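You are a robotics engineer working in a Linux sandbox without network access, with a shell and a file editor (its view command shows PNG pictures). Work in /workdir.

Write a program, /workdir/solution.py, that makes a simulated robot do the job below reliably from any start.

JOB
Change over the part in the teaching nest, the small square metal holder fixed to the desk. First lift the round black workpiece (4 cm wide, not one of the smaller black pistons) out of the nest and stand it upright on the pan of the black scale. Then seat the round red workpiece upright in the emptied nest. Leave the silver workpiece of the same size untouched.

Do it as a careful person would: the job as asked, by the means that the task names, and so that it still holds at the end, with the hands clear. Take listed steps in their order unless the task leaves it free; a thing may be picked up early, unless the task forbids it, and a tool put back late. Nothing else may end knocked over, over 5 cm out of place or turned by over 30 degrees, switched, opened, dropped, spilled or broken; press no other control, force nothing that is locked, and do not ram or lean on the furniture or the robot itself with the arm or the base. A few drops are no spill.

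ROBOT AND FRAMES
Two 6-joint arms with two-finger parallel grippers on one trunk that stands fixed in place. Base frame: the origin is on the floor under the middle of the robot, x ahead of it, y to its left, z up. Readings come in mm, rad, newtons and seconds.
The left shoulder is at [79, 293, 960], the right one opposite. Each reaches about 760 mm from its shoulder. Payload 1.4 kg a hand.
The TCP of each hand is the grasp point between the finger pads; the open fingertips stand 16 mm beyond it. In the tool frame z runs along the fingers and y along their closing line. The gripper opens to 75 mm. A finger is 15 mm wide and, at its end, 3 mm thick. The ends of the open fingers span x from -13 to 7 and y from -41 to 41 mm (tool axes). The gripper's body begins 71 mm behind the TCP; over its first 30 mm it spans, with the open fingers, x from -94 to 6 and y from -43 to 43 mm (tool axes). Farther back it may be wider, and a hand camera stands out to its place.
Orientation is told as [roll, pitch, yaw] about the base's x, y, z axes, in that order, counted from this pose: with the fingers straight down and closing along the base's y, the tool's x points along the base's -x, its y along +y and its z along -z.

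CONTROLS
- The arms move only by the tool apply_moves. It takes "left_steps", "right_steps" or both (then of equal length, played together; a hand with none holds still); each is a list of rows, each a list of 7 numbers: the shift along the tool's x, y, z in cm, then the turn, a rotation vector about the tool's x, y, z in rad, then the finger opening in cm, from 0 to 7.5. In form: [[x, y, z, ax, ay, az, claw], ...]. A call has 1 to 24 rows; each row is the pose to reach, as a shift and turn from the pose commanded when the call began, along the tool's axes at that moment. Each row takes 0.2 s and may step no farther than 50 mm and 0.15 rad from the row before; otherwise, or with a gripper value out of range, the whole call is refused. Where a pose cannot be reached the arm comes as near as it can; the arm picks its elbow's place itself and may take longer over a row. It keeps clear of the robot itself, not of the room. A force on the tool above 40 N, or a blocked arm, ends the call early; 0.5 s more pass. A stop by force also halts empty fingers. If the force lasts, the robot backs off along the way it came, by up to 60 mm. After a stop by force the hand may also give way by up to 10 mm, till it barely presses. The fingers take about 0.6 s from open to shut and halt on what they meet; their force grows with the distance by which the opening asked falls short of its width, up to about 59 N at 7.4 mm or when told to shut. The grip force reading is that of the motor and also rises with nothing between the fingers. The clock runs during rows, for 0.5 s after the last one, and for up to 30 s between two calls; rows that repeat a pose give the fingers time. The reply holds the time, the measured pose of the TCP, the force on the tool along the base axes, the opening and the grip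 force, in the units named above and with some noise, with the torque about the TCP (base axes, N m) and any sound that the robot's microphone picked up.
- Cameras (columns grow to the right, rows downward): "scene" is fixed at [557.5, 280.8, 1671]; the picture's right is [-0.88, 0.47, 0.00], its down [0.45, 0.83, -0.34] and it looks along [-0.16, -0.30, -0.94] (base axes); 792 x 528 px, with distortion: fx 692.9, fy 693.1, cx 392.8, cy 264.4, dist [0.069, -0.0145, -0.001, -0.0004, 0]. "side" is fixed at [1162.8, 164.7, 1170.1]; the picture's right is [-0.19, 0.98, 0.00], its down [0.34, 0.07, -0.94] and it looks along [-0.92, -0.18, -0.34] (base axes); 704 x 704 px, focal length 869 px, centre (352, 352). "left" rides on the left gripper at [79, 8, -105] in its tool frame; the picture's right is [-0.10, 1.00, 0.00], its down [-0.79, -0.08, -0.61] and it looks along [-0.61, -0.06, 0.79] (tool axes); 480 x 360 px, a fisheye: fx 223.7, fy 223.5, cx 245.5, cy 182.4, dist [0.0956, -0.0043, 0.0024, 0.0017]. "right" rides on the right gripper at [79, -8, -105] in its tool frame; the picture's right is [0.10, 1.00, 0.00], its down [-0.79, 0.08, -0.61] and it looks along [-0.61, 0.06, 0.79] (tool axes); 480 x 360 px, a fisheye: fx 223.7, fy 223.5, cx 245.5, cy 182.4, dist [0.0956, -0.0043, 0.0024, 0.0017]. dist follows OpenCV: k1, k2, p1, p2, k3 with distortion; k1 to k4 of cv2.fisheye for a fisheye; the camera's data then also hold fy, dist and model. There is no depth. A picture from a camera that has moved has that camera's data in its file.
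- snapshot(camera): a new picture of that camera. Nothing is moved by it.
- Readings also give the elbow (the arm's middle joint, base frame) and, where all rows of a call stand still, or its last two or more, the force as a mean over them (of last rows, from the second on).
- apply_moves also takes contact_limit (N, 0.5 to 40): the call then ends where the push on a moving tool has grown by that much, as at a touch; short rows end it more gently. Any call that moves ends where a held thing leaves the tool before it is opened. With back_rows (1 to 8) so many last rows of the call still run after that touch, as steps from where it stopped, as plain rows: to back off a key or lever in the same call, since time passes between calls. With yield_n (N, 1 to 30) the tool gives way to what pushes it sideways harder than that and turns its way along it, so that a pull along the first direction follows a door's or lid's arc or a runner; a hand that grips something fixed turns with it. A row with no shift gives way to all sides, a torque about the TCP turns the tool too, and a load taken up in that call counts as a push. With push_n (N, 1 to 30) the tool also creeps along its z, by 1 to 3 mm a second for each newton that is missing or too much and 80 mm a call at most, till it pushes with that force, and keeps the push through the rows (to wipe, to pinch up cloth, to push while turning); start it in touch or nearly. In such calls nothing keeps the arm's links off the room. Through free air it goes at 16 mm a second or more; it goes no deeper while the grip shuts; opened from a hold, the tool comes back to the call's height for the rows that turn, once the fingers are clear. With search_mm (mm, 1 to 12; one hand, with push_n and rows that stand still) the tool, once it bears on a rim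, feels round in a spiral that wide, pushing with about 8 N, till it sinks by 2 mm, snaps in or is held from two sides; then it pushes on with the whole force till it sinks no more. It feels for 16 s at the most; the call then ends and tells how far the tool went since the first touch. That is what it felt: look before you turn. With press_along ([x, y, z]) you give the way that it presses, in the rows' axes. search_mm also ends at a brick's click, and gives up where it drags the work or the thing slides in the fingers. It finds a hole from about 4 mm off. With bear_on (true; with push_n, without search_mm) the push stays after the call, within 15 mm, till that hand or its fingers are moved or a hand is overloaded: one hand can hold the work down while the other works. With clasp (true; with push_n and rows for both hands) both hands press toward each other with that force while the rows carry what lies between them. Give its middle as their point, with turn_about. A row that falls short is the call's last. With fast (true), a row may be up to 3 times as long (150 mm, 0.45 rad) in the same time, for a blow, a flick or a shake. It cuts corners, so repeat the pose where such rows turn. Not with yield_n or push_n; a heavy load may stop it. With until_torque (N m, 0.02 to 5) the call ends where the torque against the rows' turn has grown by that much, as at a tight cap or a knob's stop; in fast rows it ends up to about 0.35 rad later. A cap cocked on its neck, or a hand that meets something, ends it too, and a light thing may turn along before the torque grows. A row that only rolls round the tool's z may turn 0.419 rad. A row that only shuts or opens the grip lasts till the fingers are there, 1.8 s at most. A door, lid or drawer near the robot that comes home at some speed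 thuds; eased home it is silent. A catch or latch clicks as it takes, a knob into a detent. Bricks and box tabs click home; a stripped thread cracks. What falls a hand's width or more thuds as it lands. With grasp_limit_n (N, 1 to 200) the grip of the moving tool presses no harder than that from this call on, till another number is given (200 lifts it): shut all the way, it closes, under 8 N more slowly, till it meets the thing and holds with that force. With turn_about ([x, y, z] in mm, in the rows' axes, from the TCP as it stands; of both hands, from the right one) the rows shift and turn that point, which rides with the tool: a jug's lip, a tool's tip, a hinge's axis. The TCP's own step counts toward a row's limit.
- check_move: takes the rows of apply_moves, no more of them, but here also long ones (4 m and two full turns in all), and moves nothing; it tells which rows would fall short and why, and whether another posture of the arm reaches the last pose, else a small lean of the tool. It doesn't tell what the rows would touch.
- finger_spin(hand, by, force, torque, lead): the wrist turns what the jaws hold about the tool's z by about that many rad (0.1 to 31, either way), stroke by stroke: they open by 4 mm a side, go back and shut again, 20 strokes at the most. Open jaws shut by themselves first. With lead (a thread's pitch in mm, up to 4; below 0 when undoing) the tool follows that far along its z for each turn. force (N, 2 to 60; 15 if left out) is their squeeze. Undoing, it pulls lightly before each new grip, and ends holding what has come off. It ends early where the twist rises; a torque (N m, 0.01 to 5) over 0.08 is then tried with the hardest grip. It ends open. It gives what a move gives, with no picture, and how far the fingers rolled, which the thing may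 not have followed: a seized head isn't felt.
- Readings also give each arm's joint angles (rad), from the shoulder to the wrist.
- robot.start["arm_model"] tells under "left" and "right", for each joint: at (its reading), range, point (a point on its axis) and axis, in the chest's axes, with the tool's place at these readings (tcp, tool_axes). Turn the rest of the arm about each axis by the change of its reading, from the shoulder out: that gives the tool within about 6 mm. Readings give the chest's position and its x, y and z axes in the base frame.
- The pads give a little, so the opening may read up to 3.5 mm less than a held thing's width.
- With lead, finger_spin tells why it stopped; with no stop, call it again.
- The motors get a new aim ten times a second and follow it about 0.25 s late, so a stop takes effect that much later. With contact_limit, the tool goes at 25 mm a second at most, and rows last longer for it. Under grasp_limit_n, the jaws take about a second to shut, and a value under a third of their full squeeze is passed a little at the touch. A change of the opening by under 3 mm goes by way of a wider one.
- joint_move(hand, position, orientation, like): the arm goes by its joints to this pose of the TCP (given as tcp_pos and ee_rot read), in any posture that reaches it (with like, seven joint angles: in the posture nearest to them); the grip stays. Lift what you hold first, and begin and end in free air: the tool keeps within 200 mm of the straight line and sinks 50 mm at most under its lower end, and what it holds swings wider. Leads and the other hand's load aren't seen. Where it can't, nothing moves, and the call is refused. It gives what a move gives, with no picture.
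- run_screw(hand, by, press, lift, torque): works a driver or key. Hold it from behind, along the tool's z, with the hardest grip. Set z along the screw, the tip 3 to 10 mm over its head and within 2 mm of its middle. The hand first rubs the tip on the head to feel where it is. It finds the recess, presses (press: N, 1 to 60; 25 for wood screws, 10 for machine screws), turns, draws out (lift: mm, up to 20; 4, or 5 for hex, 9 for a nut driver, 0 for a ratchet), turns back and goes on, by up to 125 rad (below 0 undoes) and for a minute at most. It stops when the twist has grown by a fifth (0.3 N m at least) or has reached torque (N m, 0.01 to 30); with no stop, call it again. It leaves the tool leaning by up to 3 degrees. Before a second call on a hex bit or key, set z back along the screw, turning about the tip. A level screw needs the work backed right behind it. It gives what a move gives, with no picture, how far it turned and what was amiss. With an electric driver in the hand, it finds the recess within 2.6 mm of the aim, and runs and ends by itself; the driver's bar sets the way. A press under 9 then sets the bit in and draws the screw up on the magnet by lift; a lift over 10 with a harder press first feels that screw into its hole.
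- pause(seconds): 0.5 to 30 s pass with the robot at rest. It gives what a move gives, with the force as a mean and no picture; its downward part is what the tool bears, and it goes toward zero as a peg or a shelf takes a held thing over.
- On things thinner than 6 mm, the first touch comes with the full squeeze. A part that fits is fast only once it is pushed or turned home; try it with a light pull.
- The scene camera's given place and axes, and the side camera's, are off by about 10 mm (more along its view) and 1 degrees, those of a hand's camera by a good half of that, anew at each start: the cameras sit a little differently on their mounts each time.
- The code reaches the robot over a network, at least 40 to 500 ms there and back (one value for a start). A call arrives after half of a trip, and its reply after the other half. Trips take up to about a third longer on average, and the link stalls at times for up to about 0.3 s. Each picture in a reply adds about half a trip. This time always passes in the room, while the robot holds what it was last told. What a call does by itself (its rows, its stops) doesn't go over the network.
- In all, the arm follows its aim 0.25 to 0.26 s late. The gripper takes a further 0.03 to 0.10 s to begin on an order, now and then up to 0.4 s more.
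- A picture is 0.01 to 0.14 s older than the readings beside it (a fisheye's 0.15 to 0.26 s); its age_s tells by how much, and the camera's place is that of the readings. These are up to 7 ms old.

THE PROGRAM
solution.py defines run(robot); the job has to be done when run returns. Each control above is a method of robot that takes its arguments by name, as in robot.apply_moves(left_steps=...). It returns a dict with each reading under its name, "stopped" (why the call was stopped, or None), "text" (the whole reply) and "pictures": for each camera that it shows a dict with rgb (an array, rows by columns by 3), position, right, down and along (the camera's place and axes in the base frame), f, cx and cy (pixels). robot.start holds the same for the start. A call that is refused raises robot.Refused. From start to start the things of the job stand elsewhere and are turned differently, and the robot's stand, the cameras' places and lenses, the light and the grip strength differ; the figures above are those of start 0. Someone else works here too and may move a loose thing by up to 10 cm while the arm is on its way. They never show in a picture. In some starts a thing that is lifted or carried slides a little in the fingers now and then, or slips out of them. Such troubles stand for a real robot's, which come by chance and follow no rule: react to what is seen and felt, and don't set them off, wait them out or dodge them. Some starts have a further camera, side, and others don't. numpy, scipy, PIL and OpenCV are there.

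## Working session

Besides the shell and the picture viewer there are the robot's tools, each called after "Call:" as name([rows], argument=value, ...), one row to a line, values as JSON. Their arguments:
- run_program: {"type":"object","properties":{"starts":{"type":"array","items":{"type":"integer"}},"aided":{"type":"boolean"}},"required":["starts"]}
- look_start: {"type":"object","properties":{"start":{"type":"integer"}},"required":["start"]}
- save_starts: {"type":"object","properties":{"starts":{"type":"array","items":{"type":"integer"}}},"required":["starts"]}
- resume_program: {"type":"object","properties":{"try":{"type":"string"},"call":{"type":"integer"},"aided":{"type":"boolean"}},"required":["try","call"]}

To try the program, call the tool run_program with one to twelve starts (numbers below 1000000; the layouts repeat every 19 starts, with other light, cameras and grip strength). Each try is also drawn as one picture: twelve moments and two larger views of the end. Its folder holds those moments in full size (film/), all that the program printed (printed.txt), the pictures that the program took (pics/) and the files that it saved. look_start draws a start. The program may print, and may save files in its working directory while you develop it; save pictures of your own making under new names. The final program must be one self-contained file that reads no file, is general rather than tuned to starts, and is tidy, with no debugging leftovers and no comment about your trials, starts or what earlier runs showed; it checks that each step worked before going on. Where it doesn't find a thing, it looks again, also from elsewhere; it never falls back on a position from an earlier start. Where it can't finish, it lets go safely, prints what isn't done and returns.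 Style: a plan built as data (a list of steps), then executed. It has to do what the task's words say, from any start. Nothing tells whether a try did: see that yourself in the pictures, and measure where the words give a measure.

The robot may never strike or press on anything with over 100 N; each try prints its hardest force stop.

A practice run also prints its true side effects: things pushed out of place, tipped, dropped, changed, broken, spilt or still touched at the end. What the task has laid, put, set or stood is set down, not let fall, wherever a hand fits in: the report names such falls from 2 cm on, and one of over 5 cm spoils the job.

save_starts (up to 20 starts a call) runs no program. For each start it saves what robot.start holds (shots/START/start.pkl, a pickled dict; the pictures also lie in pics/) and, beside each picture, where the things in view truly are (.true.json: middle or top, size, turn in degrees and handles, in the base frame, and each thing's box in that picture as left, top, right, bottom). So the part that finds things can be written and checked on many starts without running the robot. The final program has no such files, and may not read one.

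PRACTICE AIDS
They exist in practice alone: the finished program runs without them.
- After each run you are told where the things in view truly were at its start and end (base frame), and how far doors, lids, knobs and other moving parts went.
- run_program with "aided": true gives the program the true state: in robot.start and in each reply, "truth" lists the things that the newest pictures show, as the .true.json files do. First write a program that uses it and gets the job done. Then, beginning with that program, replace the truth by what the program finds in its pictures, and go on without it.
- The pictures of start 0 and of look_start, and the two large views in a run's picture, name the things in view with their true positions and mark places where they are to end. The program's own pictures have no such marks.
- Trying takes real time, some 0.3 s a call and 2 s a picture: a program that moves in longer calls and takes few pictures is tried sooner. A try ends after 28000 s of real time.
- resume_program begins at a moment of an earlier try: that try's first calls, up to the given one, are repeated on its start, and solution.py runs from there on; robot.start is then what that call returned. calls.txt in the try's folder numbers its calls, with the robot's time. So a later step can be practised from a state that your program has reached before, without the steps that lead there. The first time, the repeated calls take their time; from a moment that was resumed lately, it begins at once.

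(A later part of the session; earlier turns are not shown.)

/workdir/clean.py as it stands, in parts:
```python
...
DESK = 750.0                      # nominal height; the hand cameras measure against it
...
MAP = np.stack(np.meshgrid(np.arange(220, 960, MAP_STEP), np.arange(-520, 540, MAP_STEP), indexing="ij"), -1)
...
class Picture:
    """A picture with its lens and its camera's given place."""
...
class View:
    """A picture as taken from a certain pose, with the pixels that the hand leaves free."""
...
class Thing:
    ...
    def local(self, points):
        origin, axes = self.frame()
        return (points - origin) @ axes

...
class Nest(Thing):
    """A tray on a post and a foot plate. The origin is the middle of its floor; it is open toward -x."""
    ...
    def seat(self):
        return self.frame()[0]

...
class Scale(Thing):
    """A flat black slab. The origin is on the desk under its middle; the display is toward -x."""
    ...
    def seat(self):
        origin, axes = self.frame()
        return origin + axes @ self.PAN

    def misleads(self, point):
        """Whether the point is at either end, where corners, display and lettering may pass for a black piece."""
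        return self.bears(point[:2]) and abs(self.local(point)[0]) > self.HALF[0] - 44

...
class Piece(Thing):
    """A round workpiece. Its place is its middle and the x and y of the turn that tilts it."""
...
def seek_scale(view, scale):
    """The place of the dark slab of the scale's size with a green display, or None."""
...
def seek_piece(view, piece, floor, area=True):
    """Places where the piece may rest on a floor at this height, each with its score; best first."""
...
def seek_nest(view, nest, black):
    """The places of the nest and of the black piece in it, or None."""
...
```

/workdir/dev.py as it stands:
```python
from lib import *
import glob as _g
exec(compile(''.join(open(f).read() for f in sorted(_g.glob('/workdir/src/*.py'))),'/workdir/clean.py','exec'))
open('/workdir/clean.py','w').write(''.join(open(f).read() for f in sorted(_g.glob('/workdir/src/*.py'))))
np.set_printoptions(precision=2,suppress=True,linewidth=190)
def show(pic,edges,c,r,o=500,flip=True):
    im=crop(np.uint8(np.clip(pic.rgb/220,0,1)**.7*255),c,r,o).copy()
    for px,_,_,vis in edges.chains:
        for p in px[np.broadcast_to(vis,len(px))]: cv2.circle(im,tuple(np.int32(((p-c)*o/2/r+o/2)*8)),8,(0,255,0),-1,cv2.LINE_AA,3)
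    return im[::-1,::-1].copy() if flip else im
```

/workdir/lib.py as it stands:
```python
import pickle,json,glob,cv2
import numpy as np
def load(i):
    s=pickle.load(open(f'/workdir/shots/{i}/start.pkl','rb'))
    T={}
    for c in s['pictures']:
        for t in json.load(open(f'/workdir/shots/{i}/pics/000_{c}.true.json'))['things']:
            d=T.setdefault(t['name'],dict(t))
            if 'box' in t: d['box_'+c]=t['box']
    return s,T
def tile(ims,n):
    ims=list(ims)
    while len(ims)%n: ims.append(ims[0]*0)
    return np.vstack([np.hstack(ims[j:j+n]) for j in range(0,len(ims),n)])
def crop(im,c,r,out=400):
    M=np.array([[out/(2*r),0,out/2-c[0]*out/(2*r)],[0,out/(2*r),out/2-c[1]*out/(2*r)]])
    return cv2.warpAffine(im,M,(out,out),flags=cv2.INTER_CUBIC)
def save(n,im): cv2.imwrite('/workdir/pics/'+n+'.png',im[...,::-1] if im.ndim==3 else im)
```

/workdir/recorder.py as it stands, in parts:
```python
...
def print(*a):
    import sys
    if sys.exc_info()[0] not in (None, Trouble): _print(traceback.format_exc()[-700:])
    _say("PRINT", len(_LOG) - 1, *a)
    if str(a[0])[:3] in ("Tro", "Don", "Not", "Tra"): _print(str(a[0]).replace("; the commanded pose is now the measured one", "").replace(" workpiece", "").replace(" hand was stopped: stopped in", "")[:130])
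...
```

Call:
run_program(starts=[1,3,4,6,11,14], aided=true)

```text
start 1: the program ran to its end; ended at 718 s after 469 calls; force stops 0; side effects: none; picture: runs/020_start1/film.png
truly, at the start (base frame, mm): black workpiece middle [635.0, 85.0, 799.0], turned -90.0 degrees; parts scale pan top [598.0, -55.0, 768.0], turned -90.0 degrees; red workpiece middle [474.0, 132.0, 762.0], turned 170.0 degrees; teaching nest on the desk top [635.0, 85.0, 788.0], turned -90.0 degrees; silver workpiece middle [516.0, 253.0, 762.0], turned 173.0 degrees; parts scale tare button middle [494.0, -110.0, 769.0], slid to -0.0 (shut 0.0, open 2.0); parts scale middle [580.0, -55.0, 759.0], turned -90.0 degrees
truly, at the end (base frame, mm): black workpiece middle [495.0, -21.0, 779.0], turned -116.0 degrees; parts scale pan top [598.0, -55.0, 768.0], turned -90.0 degrees; red workpiece middle [637.0, 83.0, 800.0], turned 161.0 degrees; teaching nest on the desk top [635.0, 85.0, 788.0], turned -90.0 degrees; silver workpiece middle [516.0, 253.0, 762.0], turned 173.0 degrees; parts scale tare button middle [494.0, -110.0, 769.0], slid to -0.0 (shut 0.0, open 2.0)
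truly, parts that move: parts scale tare button slides from 0 (shut) to 2 (open) mm: -0 at the start, -0 to -0 on the way, -0 at the end; feed key slides from 0 (shut) to 2 (open) mm: -0 at the start, -0 to -0 on the way, -0 at the end; test key slides from 0 (shut) to 2 (open) mm: -0 at the start, -0 to -0 on the way, -0 at the end; swing key slides from 0 (shut) to 2 (open) mm: -0 at the start, -0 to -0 on the way, -0 at the end; laptop space key slides from 0 (shut) to 1 (open) mm: -0 at the start, -0 to -0 on the way, -0 at the end; laptop escape key slides from 0 (shut) to 1 (open) mm: -0 at the start, -0 to -0 on the way, -0 at the end
case 516 range(0, 99)
Trouble in 'lift the black out of the nest': the fingers don't hold the black
Trouble in 'lift the black out of the nest': the black isn't where it was
Trouble in 'lift the black out of the nest': the black isn't where it was
Trouble in 'lift the black out of the nest': the black isn't where it was
Trouble in 'lift the black out of the nest': the black isn't where it was
Trouble in 'lift the black out of the nest': the black isn't where it was
Trouble in 'lift the black out of the nest': the fingers don't hold the black
Trouble in 'see that the black is still on the scale': the black has left its place on the scale
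Trouble in 'see that the black is still on the scale': the black has left its place on the scale
Trouble in 'lift the black out of the nest': the black isn't where it was
Trouble in 'lift the black out of the nest': the black isn't where it was
Trouble in 'lift the black out of the nest': the right row 7 (right hand): the held thing left the tool
Trouble in 'lift the black out of the nest': the black isn't where it was
Not done: lift the black out of the nest; turn the black over if it has toppled; stand the black on the scale; check the black on

start 3: the program ran to its end; ended at 884 s after 471 calls; force stops 0; side effects: none; picture: runs/020_start3/film.png
truly, at the start (base frame, mm): black workpiece middle [635.0, 85.0, 799.0], turned -90.0 degrees; parts scale pan top [598.0, -55.0, 768.0], turned -90.0 degrees; red workpiece middle [502.0, 269.0, 762.0], turned 36.0 degrees; teaching nest on the desk top [635.0, 85.0, 788.0], turned -90.0 degrees; silver workpiece middle [561.0, 162.0, 762.0], turned -53.0 degrees; parts scale tare button middle [494.0, -110.0, 769.0], slid to -0.0 (shut 0.0, open 2.0); parts scale middle [580.0, -55.0, 759.0], turned -90.0 degrees; marker pen middle [690.0, 150.0, 759.0], turned -2.0 degrees
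truly, at the end (base frame, mm): black workpiece middle [602.0, -54.0, 779.0], turned -109.0 degrees; parts scale pan top [598.0, -55.0, 768.0], turned -90.0 degrees; red workpiece middle [626.0, 88.0, 800.0], turned 1.0 degrees; teaching nest on the desk top [635.0, 85.0, 788.0], turned -90.0 degrees; silver workpiece middle [561.0, 162.0, 762.0], turned -53.0 degrees; parts scale tare button middle [494.0, -110.0, 769.0], slid to -0.0 (shut 0.0, open 2.0)
truly, parts that move: parts scale tare button slides from 0 (shut) to 2 (open) mm: -0 at the start, -0 to -0 on the way, -0 at the end; feed key slides from 0 (shut) to 2 (open) mm: -0 at the start, -0 to -0 on the way, -0 at the end; swing key slides from 0 (shut) to 2 (open) mm: -0 at the start, -0 to -0 on the way, -0 at the end; laptop space key slides from 0 (shut) to 1 (open) mm: -0 at the start, -0 to -0 on the way, -0 at the end; test key slides from 0 (shut) to 2 (open) mm: -0 at the start, -0 to -0 on the way, -0 at the end; laptop escape key slides from 0 (shut) to 1 (open) mm: -0 at the start, -0 to -0 on the way, -0 at the end; laptop enter key slides from 0 (shut) to 1 (open) mm: -0 at the start, -0 to -0 on the way, -0 at the end
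case 561 range(0, 99)
Trouble in 'pick up the red': the red isn't where it was
Trouble in 'see that the black is still on the scale': the black has left its place on the scale
Trouble in 'lift the black out of the nest': the black isn't where it was
Trouble in 'check the red in the nest': the red doesn't stand right on the nest
Trouble in 'pick up the red': the red isn't where it was
Trouble in 'pick up the red': the red isn't where it was
Trouble in 'pick up the red': the red isn't where it was
Trouble in 'pick up the red': the red isn't where it was
Trouble in 'pick up the red': the red isn't where it was
Trouble in 'pick up the red': the red isn't where it was
Trouble in 'pick up the red': the red isn't where it was
Trouble in 'pick up the red': the red isn't where it was
Trouble in 'pick up the red': the red isn't where it was
Trouble in 'pick up the red': the red isn't where it was
Not done: pick up the red; turn the red over if it has toppled; seat the red in the nest; check the red in the nest; see that the

start 4: the program ran to its end; ended at 161 s after 132 calls; force stops 0; side effects: none; picture: runs/020_start4/film.png
truly, at the start (base frame, mm): black workpiece middle [635.0, 35.0, 799.0], turned -90.0 degrees; parts scale pan top [598.0, -105.0, 768.0], turned -90.0 degrees; red workpiece middle [400.0, 99.0, 762.0], turned 55.0 degrees; teaching nest on the desk top [635.0, 35.0, 788.0], turned -90.0 degrees; silver workpiece middle [473.0, 163.0, 762.0], turned -169.0 degrees; parts scale tare button middle [494.0, -160.0, 769.0], slid to -0.0 (shut 0.0, open 2.0); parts scale middle [580.0, -105.0, 759.0], turned -90.0 degrees; marker pen middle [690.0, 100.0, 759.0], turned -2.0 degrees
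truly, at the end (base frame, mm): black workpiece middle [601.0, -105.0, 779.0], turned -98.0 degrees; parts scale pan top [598.0, -105.0, 768.0], turned -90.0 degrees; red workpiece middle [636.0, 36.0, 800.0], turned 58.0 degrees; teaching nest on the desk top [635.0, 35.0, 788.0], turned -90.0 degrees; silver workpiece middle [473.0, 163.0, 762.0], turned -169.0 degrees; parts scale tare button middle [494.0, -160.0, 769.0], slid to -0.0 (shut 0.0, open 2.0)
truly, parts that move: parts scale tare button slides from 0 (shut) to 2 (open) mm: -0 at the start, -0 to -0 on the way, -0 at the end; swing key slides from 0 (shut) to 2 (open) mm: -0 at the start, -0 to -0 on the way, -0 at the end; feed key slides from 0 (shut) to 2 (open) mm: -0 at the start, -0 to -0 on the way, -0 at the end
case 473 [1]
Done.

start 6: the program ran to its end; ended at 366 s after 284 calls; force stops 0; side effects: none; picture: runs/020_start6/film.png
truly, at the start (base frame, mm): black workpiece middle [635.0, 85.0, 799.0], turned -90.0 degrees; parts scale pan top [598.0, -55.0, 768.0], turned -90.0 degrees; red workpiece middle [511.0, 272.0, 762.0], turned -35.0 degrees; teaching nest on the desk top [635.0, 85.0, 788.0], turned -90.0 degrees; silver workpiece middle [523.0, 178.0, 762.0], turned -179.0 degrees; parts scale tare button middle [494.0, -110.0, 769.0], slid to -0.0 (shut 0.0, open 2.0); parts scale middle [580.0, -55.0, 759.0], turned -90.0 degrees
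truly, at the end (base frame, mm): black workpiece middle [595.0, -59.0, 779.0], turned -103.0 degrees; parts scale pan top [598.0, -55.0, 768.0], turned -90.0 degrees; red workpiece middle [635.0, 84.0, 800.0], turned 120.0 degrees; teaching nest on the desk top [635.0, 85.0, 788.0], turned -90.0 degrees; silver workpiece middle [523.0, 178.0, 762.0], turned -179.0 degrees; parts scale tare button middle [494.0, -110.0, 769.0], slid to -0.0 (shut 0.0, open 2.0)
truly, parts that move: parts scale tare button slides from 0 (shut) to 2 (open) mm: -0 at the start, -0 to -0 on the way, -0 at the end; feed key slides from 0 (shut) to 2 (open) mm: -0 at the start, -0 to -0 on the way, -0 at the end; swing key slides from 0 (shut) to 2 (open) mm: -0 at the start, -0 to -0 on the way, -0 at the end
case 523 [0]
Trouble in 'pick up the red': the red isn't where it was
Trouble in 'pick up the red': the fingers don't hold the red
Trouble in 'see that the red is still in the nest': the red has left its place on the nest
Trouble in 'see that the red is still in the nest': the red has left its place on the nest
Trouble in 'see that the red is still in the nest': the red has left its place on the nest
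Not done: see that the red is still in the nest

start 11: the program ran to its end; ended at 219 s after 150 calls; force stops 0; side effects: none; picture: runs/020_start11/film.png
truly, at the start (base frame, mm): black workpiece middle [635.0, 85.0, 799.0], turned -90.0 degrees; parts scale pan top [598.0, -55.0, 768.0], turned -90.0 degrees; red workpiece middle [428.0, 258.0, 762.0], turned -147.0 degrees; teaching nest on the desk top [635.0, 85.0, 788.0], turned -90.0 degrees; silver workpiece middle [444.0, 365.0, 762.0], turned -161.0 degrees; parts scale tare button middle [494.0, -110.0, 769.0], slid to -0.0 (shut 0.0, open 2.0); parts scale middle [580.0, -55.0, 759.0], turned -90.0 degrees; cross screwdriver middle [635.0, -490.0, 765.0], turned -87.0 degrees; marker pen middle [690.0, 150.0, 759.0], turned -2.0 degrees
truly, at the end (base frame, mm): black workpiece middle [597.0, -56.0, 779.0], turned -102.0 degrees; parts scale pan top [598.0, -55.0, 768.0], turned -90.0 degrees; red workpiece middle [636.0, 85.0, 800.0], turned 179.0 degrees; teaching nest on the desk top [635.0, 85.0, 788.0], turned -90.0 degrees; silver workpiece middle [444.0, 365.0, 762.0], turned -161.0 degrees; parts scale tare button middle [494.0, -110.0, 769.0], slid to -0.0 (shut 0.0, open 2.0)
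truly, parts that move: parts scale tare button slides from 0 (shut) to 2 (open) mm: -0 at the start, -0 to -0 on the way, -0 at the end; feed key slides from 0 (shut) to 2 (open) mm: -0 at the start, -0 to -0 on the way, -0 at the end; test key slides from 0 (shut) to 2 (open) mm: -0 at the start, -0 to -0 on the way, -0 at the end
case 444 [2, 3]
Trouble in 'pick up the red': the red isn't where it was
Done.

start 14: the program ran to its end; ended at 198 s after 136 calls; force stops 0; side effects: none; picture: runs/020_start14/film.png
truly, at the start (base frame, mm): black workpiece middle [635.0, 35.0, 799.0], turned -90.0 degrees; parts scale pan top [598.0, -105.0, 768.0], turned -90.0 degrees; red workpiece middle [491.0, 51.0, 762.0], turned 137.0 degrees; teaching nest on the desk top [635.0, 35.0, 788.0], turned -90.0 degrees; silver workpiece middle [478.0, 163.0, 762.0], turned 107.0 degrees; parts scale tare button middle [494.0, -160.0, 769.0], slid to -0.0 (shut 0.0, open 2.0); parts scale middle [580.0, -105.0, 759.0], turned -90.0 degrees; marker pen middle [690.0, 100.0, 759.0], turned -2.0 degrees
truly, at the end (base frame, mm): black workpiece middle [602.0, -104.0, 779.0], turned -97.0 degrees; parts scale pan top [598.0, -105.0, 768.0], turned -90.0 degrees; red workpiece middle [637.0, 33.0, 800.0], turned 142.0 degrees; teaching nest on the desk top [635.0, 35.0, 788.0], turned -90.0 degrees; silver workpiece middle [478.0, 163.0, 762.0], turned 107.0 degrees; parts scale tare button middle [494.0, -160.0, 769.0], slid to -0.0 (shut 0.0, open 2.0)
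truly, parts that move: parts scale tare button slides from 0 (shut) to 2 (open) mm: -0 at the start, -0 to -0 on the way, -0 at the end; feed key slides from 0 (shut) to 2 (open) mm: -0 at the start, -0 to -0 on the way, -0 at the end; swing key slides from 0 (shut) to 2 (open) mm: -0 at the start, -0 to -0 on the way, -0 at the end
case 478 [1]
Done.
```

```bash
cd /workdir && grep -n "left \[" runs/020_start3/log.txt | cut -c1-100; grep -B32 -A3 "doesn't stand right" runs/020_start3/log.txt | cut -c1-190; grep -A400 "doesn't stand right" runs/020_start3/log.txt | grep -E "measure|red workpiece \[" | head -8 | cut -c1-190
```

```text
2:12 mount left [  89.     9.  -108.7] 0.97
11:31 measure left ['black', 'nest'] True [73. 77.] err [-32.4  12.8  13.3] [ 0.8 -3.6  1.3] tip [50
13:34 measure left ['black', 'nest'] True [68. 77.] err [-31.1  11.1  12.1] [ 0.6 -3.4  1.1] tip [58
15:37 measure left ['black', 'nest'] True [60. 74.] err [-31.3  10.   11.4] [ 0.3 -3.1  1.3] tip [60
17:43 measure left ['black', 'nest'] True [70. 69.] err [-31.2   9.4  10.7] [ 0.3 -3.   1.4] tip [61
22:52 measure left ['scale'] True [83.] err [-31.2   9.4  11.2] [-0.9 -2.  -1. ] tip [525.3 -20.7 83
25:56 measure left ['scale'] True [84.] err [-31.2   9.4   8.8] [-1.5 -3.  -0.7] tip [568.7 -48.2 82
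28:61 measure left ['scale'] True [94.] err [-31.2   9.4   8.4] [-1.4 -2.8 -0.7] tip [570.2 -43.2 79
31:67 measure left ['scale'] True [93.] err [-31.2   9.4   8.4] [-1.4 -3.2 -0.7] tip [571.8 -44.7 78
35:74 measure left ['scale'] True [91.] err [-31.2   9.4   8.2] [-1.4 -3.2 -0.7] tip [574.5 -45.4 77
38:79 measure left ['black', 'scale'] True [77. 75.] err [-31.2   9.4   6.9] [-0.9 -4.1 -1.1] tip [5
39:PRINT 79 left [17.1 -0.3 15.5]
46:91 measure left ['red w'] True [97.] err [-31.2   9.4  12.3] [-0.2 -3.5 -1.8] tip [401.6 276.6 85
48:94 measure left ['red w'] False [0.] err [-31.2   9.4  12.3] [-0.2 -3.5 -1.8] tip [447.  278.6 81
49:96 measure left ['red w'] False [7.] err [-31.2   9.4  12.3] [-0.2 -3.5 -1.8] tip [447.1 278.6 81
58:109 measure left ['red w'] True [98.] err [-31.2   9.4  13.3] [ 0. -3. -2.] tip [395.1 229.8 851.
60:112 measure left ['red w'] True [97.] err [-31.2   9.4  12.3] [ 0.1 -3.  -2. ] tip [444.3 233.2 8
62:115 measure left ['red w'] True [97.] err [-31.2   9.4  12. ] [ 0.2 -2.8 -2.2] tip [469.  233.7 7
64:120 measure left ['red w'] True [96.] err [-31.2   9.4  11.4] [ 0.3 -2.4 -2.3] tip [474.  231.7 7
69:128 measure left ['nest'] True [71.] err [-31.2  12.9  11.8] [ 0.4 -3.5  1.2] tip [555.9 123.6 84
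72:131 measure left ['nest'] True [72.] err [-32.9  12.9  12.1] [ 0.4 -3.8  1.1] tip [609.7  96.1 84
75:135 measure left ['nest'] True [75.] err [-31.2  12.   10.1] [ 0.2 -3.1  1.1] tip [610.3  95.4 82
78:139 measure left ['nest'] True [73.] err [-30.6  11.5   9.5] [ 0.1 -2.7  1.2] tip [610.9  95.1 81
82:146 measure left ['nest'] True [72.] err [-31.2   9.3   9.8] [ 0.1 -2.7  1.4] tip [613.8  93.  80
86:152 measure left ['nest'] True [77.] err [-31.7  10.    9.8] [ 0.2 -2.8  1.4] tip [608.8  98.  82
89:160 measure left ['nest'] True [74.] err [-30.8  11.    9.8] [ 0.1 -2.8  1.3] tip [610.8  97.3 81
93:166 measure left ['nest'] True [72.] err [-30.9  11.2  10.2] [ 0.  -2.8  1.3] tip [613.9  96.5 80
96:171 measure left ['red w', 'nest'] True [86. 78.] err [-31.3  10.9  10.1] [ 0.1 -3.   1.2] tip [6
97:PRINT 171 left [ 1.4 -0.3 -1.3]
111:196 measure left ['black'] True [67.] err [-31.3  10.9  28.2] [ 0.2 -3.   1.2] tip [556.7  77.  
113:199 measure left ['black'] True [54.] err [-31.3  10.9  19.5] [ 0.3 -3.   1.1] tip [594.4  81.4 
115:203 measure left ['black'] True [51.] err [-31.3  10.9  17.8] [ 0.3 -3.1  1.1] tip [624.2  63.4 
117:208 measure left ['black'] True [62.] err [-31.3  10.9  14.6] [ 0.2 -3.   1.2] tip [628.2  59.9 
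119:214 measure left ['black'] False [21.] err [-31.3  10.9  14.6] [ 0.2 -3.   1.2] tip [638.1  55.7
120:216 measure left ['black'] False [26.] err [-31.3  10.9  14.6] [ 0.2 -3.   1.2] tip [638.2  55.7
162:PRINT 294 left [21.6  2.1 16.8]
164:PRINT 296 left [ 1.7 11.1 -3.1]
173:309 measure left ['red w', 'nest'] False [31. 75.] err [-31.3  10.9  14.6] [ 0.2 -3.   1.2] tip 
174:311 measure left ['red w', 'nest'] True [72. 62.] err [-57.4   8.3  12.6] [ 1.8 -7.2  0.2] tip [
176:314 measure left ['red w', 'nest'] True [72. 64.] err [-47.9   7.9  15.7] [ 0.7 -6.8 -0.3] tip [
178:317 measure left ['red w', 'nest'] True [56. 60.] err [-43.9   9.4  14.4] [ 0.7 -6.8 -0.5] tip [
180:331 measure left ['red w', 'nest'] False [48. 54.] err [-43.9   9.4  14.4] [ 0.7 -6.8 -0.5] tip 
181:333 measure left ['red w', 'nest'] False [44. 54.] err [-43.9   9.4  14.4] [ 0.7 -6.8 -0.5] tip 
200:363 measure left ['red w', 'nest'] False [32. 77.] err [-43.9   9.4  14.4] [ 0.7 -6.8 -0.5] tip 
201:365 measure left ['red w', 'nest'] False [29. 79.] err [-43.9   9.4  14.4] [ 0.7 -6.8 -0.5] tip 
209:377 measure left ['red w', 'nest'] False [31. 77.] err [-43.9   9.4  14.4] [ 0.7 -6.8 -0.5] tip 
210:379 measure left ['red w', 'nest'] False [33. 79.] err [-43.9   9.4  14.4] [ 0.7 -6.8 -0.5] tip 
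218:391 measure left ['red w', 'nest'] False [30. 79.] err [-43.9   9.4  14.4] [ 0.7 -6.8 -0.5] tip 
219:393 measure left ['red w', 'nest'] False [34. 76.] err [-43.9   9.4  14.4] [ 0.7 -6.8 -0.5] tip 
236:421 measure left ['red w'] False [44.] err [-43.9   9.4  14.4] [ 0.7 -6.8 -0.5] tip [624.2 129.6
237:423 measure left ['red w'] False [45.] err [-43.9   9.4  14.4] [ 0.7 -6.8 -0.5] tip [624.2 129.7
245:435 measure left ['red w'] False [42.] err [-43.9   9.4  14.4] [ 0.7 -6.8 -0.5] tip [634.7 167. 
246:437 measure left ['red w'] False [69.] err [-43.9   9.4  14.4] [ 0.7 -6.8 -0.5] tip [634.9 167.1
254:449 measure left ['red w', 'nest'] False [34. 78.] err [-43.9   9.4  14.4] [ 0.7 -6.8 -0.5] tip 
255:451 measure left ['red w', 'nest'] False [33. 77.] err [-43.9   9.4  14.4] [ 0.7 -6.8 -0.5] tip 
235 glide [575.3 -68.9 830.5] miss [-4.1  0.4  3.6]
237 measure right ['black'] True [79.] err [0.  0.  8.9] [-1.4  0.1  1.1] tip [571.2 -68.3 829.9] [24.6 39.9] [array([601. , -55.8])]
238 glide [597.4 -57.5 804.5] miss [-2.7  0.3  4.1]
240 measure right ['black'] True [80.] err [0.  0.  7.7] [-1.4  0.2  1.2] tip [594.7 -57.2 807.6] [24.6 40. ] [array([600.4, -54.2])]
241 steer True 5 miss [-0.1 -0.1 -1.2] lead [-2.1 -0.  -7. ]
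247 measure right ['black'] True [84.] err [0.  0.  6.5] [-1.3  0.2  1.1] tip [600.2 -54.3 779.9] [24.7 39.9] [array([599.3, -52.6])]
248 steer True 6 miss [ 0.3 -0.7 -1.1] lead [ 1.5  2.9 10.4]
256 measure right ['black'] True [87.] err [0.  0.  5.8] [-1.3  0.2  1.1] tip [599.  -52.7 780.9] [24.6 39.8] [array([599.6, -53.5])]
259 glide [587.6 -57.9 844.5] miss [ -4.5  -3.  -15.7]
262 load (0.87+0.87j) [ 7.4 -0.1 18.3] [ 0.6 39.7] gap 38.1
263 glide [525.1 -87.2 843.5] miss [-2.3 -1.4 -7.8]
265 load (0.81+0.81j) [ 6.8 -0.1 19.2] [-0.5 38.5] gap 38.1
265 measure right ['scale'] True [92.] err [0.  0.  5.7] [-3.8 -1.1  0.2] tip [522.8 -88.1 835.7] [26.8 39.5] [array([576.9, -49.1])]
266 glide [588.9 -49.4 814.8] miss [-0.5 -2.4  3.5]
268 load (0.81+0.81j) [ 7.1 -0.1 18.8] [ 0.7 38.9] gap 38.1
268 measure right ['scale'] True [97.] err [0. 0. 5.] [-3.1 -1.6 -0.2] tip [588.6 -51.9 817.8] [25.4 39. ] [array([584.6, -53.4])]
269 steer True 5 miss [1.6 0.8 1.6] lead [ 1.7 -2.4 -4.1]
275 load (0.71+0.71j) [ 7.2 -0.  18.9] [ 0.6 39.7] gap 38.1
275 measure right ['scale'] True [97.] err [0.  0.  4.8] [-3.1 -1.4 -0.3] tip [598.9 -52.5 801.7] [24.3 39.3] [array([586.3, -56.7])]
276 steer True 3 miss [1.5 1.  2.2] lead [ 0.  -2.1 -6. ]
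281 load (0.72+0.72j) [ 8.   0.1 17.3] [-0.1 40.4] gap 38.1
281 measure right ['scale'] True [97.] err [0.  0.  4.9] [-2.9 -1.4 -0.4] tip [601.1 -56.3 788.6] [23.9 39.1] [array([586.2, -56.5])]
282 steer True 1 miss [-1.  -0.1  1.7] lead [ 0.5 -1.6 -5.3]
283 touch None 5 miss [ 3.8  1.2 -1.2] [-3.7 -0.7 -0.5 -0.3]
289 load (0.62+0.62j) [ 8.6 -0.1 16.4] [-0.3 40.3] gap 38.1
289 measure right ['scale'] True [96.] err [0.  0.  5.5] [-2.9 -1.3 -0.4] tip [607.2 -54.6 780.2] [24.1 40.9] [array([586.9, -56.6])]
PRINT 289 down [ 1.5  0.8 -0.5]
292 glide [599.  -58.2 818.2] miss [ 0.3  0.4 -6.3]
294 measure right ['black', 'scale'] True [84. 86.] err [0.  0.  5.4] [-2.7 -1.2 -0.6] tip [599.2 -58.1 811.9] [24.2 40.1] [array([608.4, -53.5]), array([586.9, -56.6])]
PRINT 294 left [21.6  2.1 16.8]
296 measure right ['red w', 'nest'] True [77. 41.] err [-12.7  13.7   1. ] [-4.2  0.1  0.5] tip [585.9 -44.  807.5] [24.3 38.9] [array([612.6, 107.7]), array([610.9,  96.6])]
PRINT 296 left [ 1.7 11.1 -3.1]
PRINT 296 Trouble in 'check the red workpiece in the nest': the red workpiece doesn't stand right on the nest
298 glide [579.  -47.  844.5] miss [ -1.9  -2.5 -10.5]
299 glide [571.1 -52.2 867. ] miss [ -1.   -0.4 -10.3]
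304 glide [420.  60. 920.] miss [0.6 0.6 7.4]
PRINT 306 red workpiece [(array([607., 110., 808.]), 0.44), (array([607., 110., 808.]), 0.44), (array([608., 109., 808.]), 0.4), (array([608., 109., 808.]), 0.38), (array([618., 110., 800.])
309 measure left ['red w', 'nest'] False [31. 75.] err [-31.3  10.9  14.6] [ 0.2 -3.   1.2] tip [525.3 104.2 885.9] [ 1.9 45.1] [array([607.4, 109.6]), array([610.9,  96.6])]
311 measure left ['red w', 'nest'] True [72. 62.] err [-57.4   8.3  12.6] [ 1.8 -7.2  0.2] tip [500.4 101.3 884.7] [ 1.6 49.3] [array([594.6, 101.5]), array([610.9,  96.6])]
314 measure left ['red w', 'nest'] True [72. 64.] err [-47.9   7.9  15.7] [ 0.7 -6.8 -0.3] tip [572.1  96.8 858.6] [ 3.6 46.3] [array([592.3, 101. ]), array([610.9,  96.6])]
317 measure left ['red w', 'nest'] True [56. 60.] err [-43.9   9.4  14.4] [ 0.7 -6.8 -0.5] tip [588.9 101.3 830. ] [ 2.6 46.2] [array([594.5, 101.5]), array([610.9,  96.6])]
331 measure left ['red w', 'nest'] False [48. 54.] err [-43.9   9.4  14.4] [ 0.7 -6.8 -0.5] tip [595.9 100.9 804.5] [ 2.3 46.3] [array([594.5, 101.5]), array([610.9,  96.6])]
333 measure left ['red w', 'nest'] False [44. 54.] err [-43.9   9.4  14.4] [ 0.7 -6.8 -0.5] tip [595.9 100.9 804.5] [ 2.3 46.3] [array([594.5, 101.5]), array([610.9,  96.6])]
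PRINT 344 red workpiece [(array([619., 111., 808.]), 0.1), (array([626., 110., 808.]), 0.09), (array([619., 111., 808.]), 0.09), (array([625., 110., 808.]), 0.09), (array([620., 109., 808.])
```

```bash
cd /workdir && grep -E "PRINT" runs/020_start1/log.txt | grep -v " view " | sed 's/workpiece//g; s/array//g; s/Trouble in .*: //' | cut -c7-110 | head -70; grep measure runs/020_start1/log.txt | head -8 | cut -c1-200
```

```text
16 yaw off 0.0 40.0
34 the fingers don't hold the black 
44 black  [(([606.,  95., 808.]), 0.17), (([608.,  99., 808.]), 0.14), (([608.,  99., 808.]), 0.13), (([
45 yaw off 1.0 46.0
56 the black  isn't where it was
65 black  [(([608.,  91., 808.]), 0.11), (([607.,  93., 808.]), 0.08), (([607.,  93., 808.]), 0.08), (([
66 yaw off -12.0 46.0
85 the black  isn't where it was
95 black  [(([611.,  99., 808.]), 0.09), (([611.,  99., 808.]), 0.09), (([611., 100., 808.]), 0.09), (([
96 yaw off 0.0 46.0
115 the black  isn't where it was
125 black  [(([610.,  96., 808.]), 0.06), (([610.,  98., 808.]), 0.06), (([610.,  98., 808.]), 0.05), ((
126 yaw off -15.0 46.0
136 the black  isn't where it was
145 black  [(([612., 100., 808.]), 0.04), (([612., 100., 808.]), 0.03), (([623., 101., 799.]), 0.05), ((
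146 yaw off 20.0 46.0
150 the black  isn't where it was
158 black  [(([611.,  98., 808.]), 0.03), (([611.,  98., 808.]), 0.02), (([623., 101., 799.]), 0.03), ((
159 yaw off 40.0 46.0
181 the fingers don't hold the black 
191 black  [(([602., 101., 799.]), 0.22), (([619.,  23., 779.]), 0.02), (([604.,  30., 788.]), 0.01)]
192 yaw off 20.0 46.0
234 down [-1.  -1.7  1.3]
239 left [18.2 -3.5 15.2]
248 red  [(([457., 143., 762.]), 0.28)]
249 yaw off 10.0 40.0
289 down [ 2.3 -3.2 -0.1]
314 down [ 2.5 -2.4 -0.2]
319 left [ 3.4 -2.9 -1. ]
327 black  [(([616.,  32., 788.]), 0.01)]
327 the black  has left its place on the scale
335 black  []
346 black  [(([593., -41., 779.]), 0.23), (([593., -41., 779.]), 0.23), (([583., -44., 788.]), 0.14), ((
348 left [ 9.9 -0.9 18.5]
359 red  [(([628.,  98., 800.]), 0.27)]
359 left [4.6 5.3 0. ]
366 black  [(([616.,  27., 788.]), 0.03), (([616.,  31., 788.]), 0.02)]
366 the black  has left its place on the scale
374 black  [(([615.,  32., 788.]), 0.02), (([ 600., -402.,  770.]), 0.0)]
375 yaw off 27.0 46.0
379 the black  isn't where it was
387 black  []
392 black  [(([595., -41., 779.]), 0.15), (([595., -41., 779.]), 0.15), (([583., -43., 788.]), 0.1), (([
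393 yaw off 0.0 46.0
400 the black  isn't where it was
409 black  [(([493.,   2., 779.]), 0.03), (([ 599., -401.,  770.]), 0.0)]
412 yaw off 0.0 46.0
442 the held thing left the tool; the commanded pose is now the measured one
451 black  []
456 black  [(([ 623., -104.,  788.]), 0.0), (([ 651., -427.,  761.]), 0.05)]
457 yaw off -50.0 40.0
464 the black  isn't where it was
469 Not done: lift the black  out of the nest; turn the black  over if it has toppled; stand the black  
18 measure left ['black', 'nest'] True [69. 70.] err [-19.    7.8   6.7] [ 0.6 -1.4  2.3] tip [528.8 126.5 894.2] [-22.2  40.7] [array([623.7,  91.7]), array([623.8,  91.8])]
21 measure left ['black', 'nest'] True [68. 72.] err [-17.    7.6   5.7] [ 0.7 -1.4  2.2] tip [596.9 100.2 853.8] [-20.8  40.6] [array([623.7,  91.7]), array([623.6,  91.8])]
24 measure left ['black', 'nest'] True [62. 73.] err [-16.1   7.9   4.9] [ 0.4 -1.2  2.1] tip [620.6  91.7 828.2] [-20.5  40.4] [array([623.7,  91.7]), array([623.6,  91.9])]
29 measure left ['black', 'nest'] True [60. 69.] err [-16.1   8.5   4.3] [ 0.3 -0.9  2.1] tip [622.7  92.1 800.7] [-20.5  39.2] [array([623.7,  91.7]), array([623. ,  92.3])]
   STOP 36 stopped in row 1 (left hand): the held thing left the tool; the commanded pose is now the measured one
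47 measure left ['black', 'nest'] True [48. 71.] err [-20.1   7.5   6.7] [ 0.5 -1.1  2.2] tip [525.4 119.7 889.1] [-19.5  45.1] [array([611.,  93.]), array([623. ,  92.3])]
51 measure left ['black', 'nest'] True [42. 71.] err [-17.9   7.9   5.3] [ 0.4 -1.2  2.1] tip [584.1 103.8 854.1] [-19.1  46.4] [array([612. ,  92.3]), array([623. ,  92.3])]
54 measure left ['black', 'nest'] False [39. 70.] err [-17.9   7.9   5.3] [ 0.4 -1.2  2.1] tip [607.2  93.8 829.9] [-19.2  46.5] [array([612. ,  92.3]), array([623. ,  92.3])]
```

```bash
cd /workdir && cat > tr.py <<'E'
import pickle,sys
L=pickle.load(open(f'/workdir/runs/{sys.argv[1]}/log.pkl','rb'))
for i in map(int,sys.argv[3:]):
    print(i,[(t.get('centre'),t.get('size')) for t in L[i].get('truth',[]) if t['name']==sys.argv[2]+' workpiece'])
E
python tr.py 020_start1 black 29 34 47 65 95 125 158 191; R=90 python v.py 020_start1 44 47 51 54 191 29
```

```text
29 [([635.0, 85.0, 799.0], [40.0, 40.0, 22.0])]
34 [([628.0, 85.0, 799.0], [40.0, 40.0, 22.0])]
47 [([628.0, 85.0, 799.0], [40.0, 40.0, 22.0])]
65 [([628.0, 85.0, 799.0], [40.0, 40.0, 22.0])]
95 [([628.0, 85.0, 799.0], [40.0, 40.0, 22.0])]
125 [([628.0, 85.0, 799.0], [40.0, 40.0, 22.0])]
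158 [([628.0, 85.0, 799.0], [40.0, 40.0, 22.0])]
191 [([616.0, 89.0, 804.0], [40.0, 40.0, 22.0])]
```

View /workdir/pics/a.png

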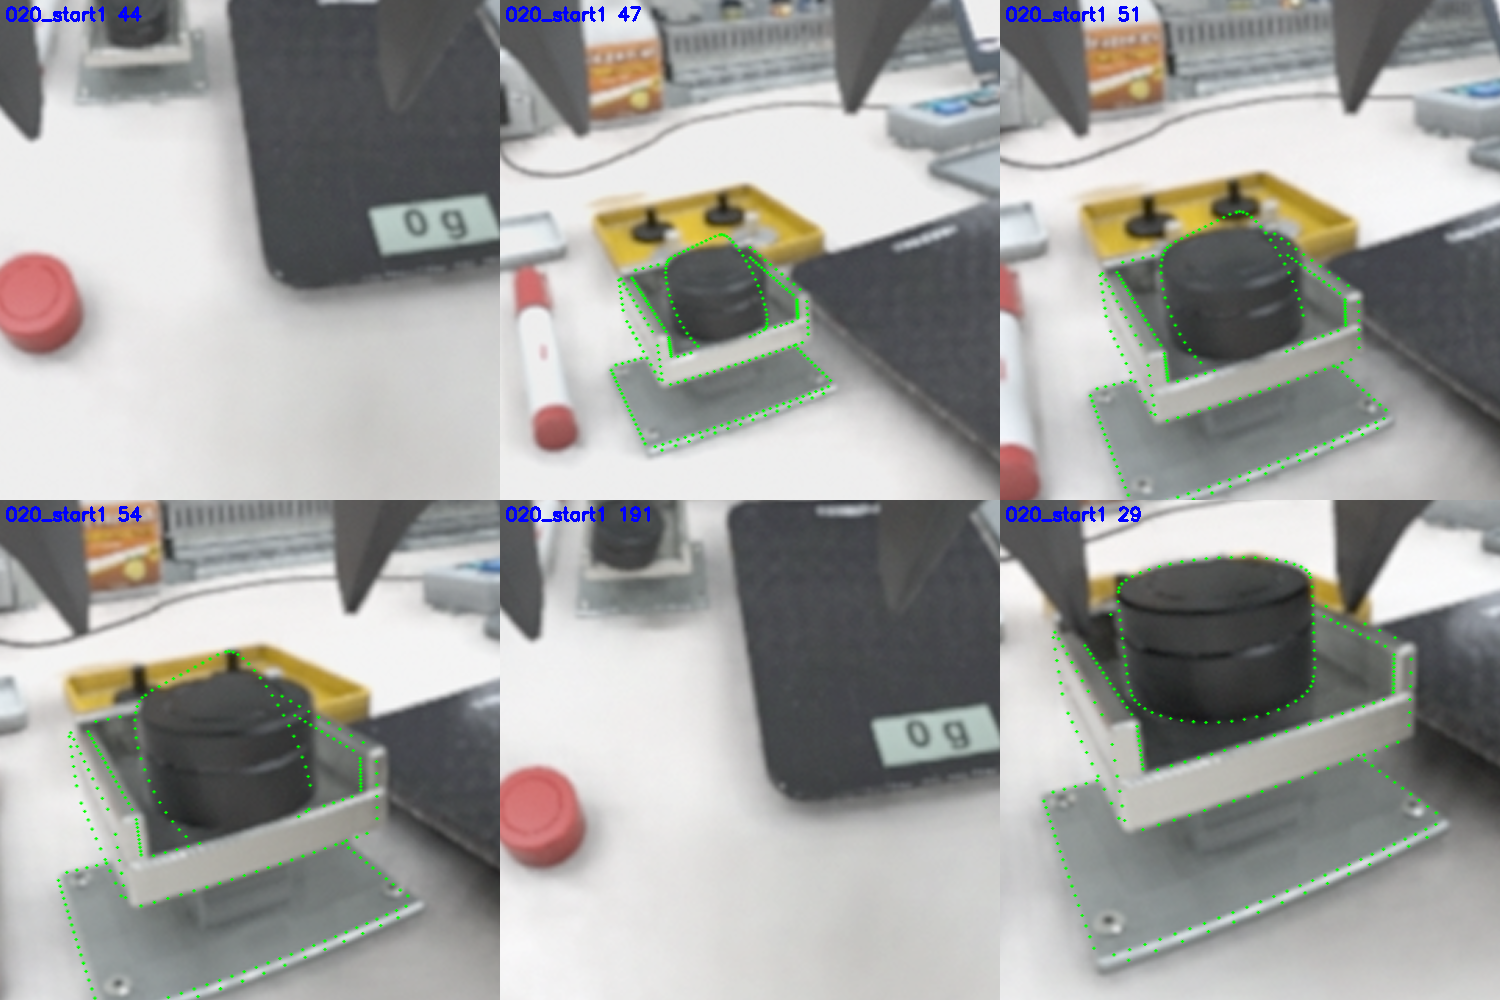

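```bash
cd /workdir && cat > t_loc2.py <<'E'
from dev import *
import glob,sys
from multiprocessing import Pool
cv2.setNumThreads(1)
def cands(view,nest,scale,piece):
    floors=[(nest.base,nest.bears,.45),(scale.seat()[2],scale.bears,.45),(DESK,lambda s:~nest.bears(s)&~scale.bears(s),.58)];found=[]
    for floor,bears,least in floors:
        piece.on_scale=floor==scale.seat()[2]
        for place,score in seek_piece(view,piece,floor,bears(MAP)):
            score-=.2*(piece.colour=='black' and scale.misleads(place[:3]))
            if bears(place[:2]): found.append((score-least,place,np.hypot(*place[3:])>.9))
    return found
def one(d):
    L=pickle.load(open(d+'/log.pkl','rb'));S=[e for e in L if e['kind']=='snapshot' and 'scene' in e['pictures']]
    v0=View(Picture(S[0]['pictures']['scene']));v1=View(Picture(S[-1]['pictures']['scene']))
    n,sc,b,r=Nest(),Scale(),Piece('black',22.5),Piece('red',25.)
    c=seek_nest(v0,n,b);n.place=np.r_[c[1][:2],c[0][2]];sc.place=seek_scale(v0,sc);out=[]
    for v,p in((v0,b),(v1,b),(v0,r),(v1,r)):
        p.fell=False;best=max(cands(v,n,sc,p),key=lambda e:e[0]);p.fell=True;f=cands(v,n,sc,p)
        near=lambda e:np.linalg.norm(e[1][:2]-best[1][:2])<25
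        out+=[best[0],max([e[0] for e in f if near(e) and not e[2]],default=-1),max([e[0] for e in f if near(e) and e[2]],default=-1),max([e[0] for e in f if not near(e)],default=-1)]
    return out+list(n.local(best[1][:3])[:2])
if __name__=='__main__':
    with Pool(2) as p: R=np.array(p.map(one,sorted(glob.glob('runs/01[2346]_*'))))
    for k,nm in enumerate(['black nest','black scale','red desk','red nest']):
        r=R[:,4*k:4*k+4];print(nm,'plain',np.sort(r[:,0])[:3],'upright',np.sort(r[:,1])[:3],'margin lying',np.sort(r[:,1]-r[:,2])[:4],'ghost',np.sort(r[:,3])[-3:])
    print(np.abs(R[:,-2:]).max(0))
E
time python t_loc2.py
```

```text
black nest plain [0.22 0.25 0.28] upright [0.24 0.29 0.3 ] margin lying [0.06 0.08 0.08 0.09] ghost [0.13 0.13 0.17]
black scale plain [0.19 0.21 0.23] upright [0.12 0.16 0.24] margin lying [-0.05  0.04  0.09  0.09] ghost [0.06 0.12 0.17]
red desk plain [0.18 0.22 0.24] upright [0.31 0.31 0.32] margin lying [0.12 0.18 0.18 0.19] ghost [0.01 0.02 0.09]
red nest plain [0.29 0.31 0.34] upright [0.37 0.39 0.39] margin lying [0.08 0.09 0.11 0.14] ghost [-0.02  0.02  0.09]
[5.08 6.35]
real	2m25.844s
user	4m37.007s
sys	0m5.540s
```

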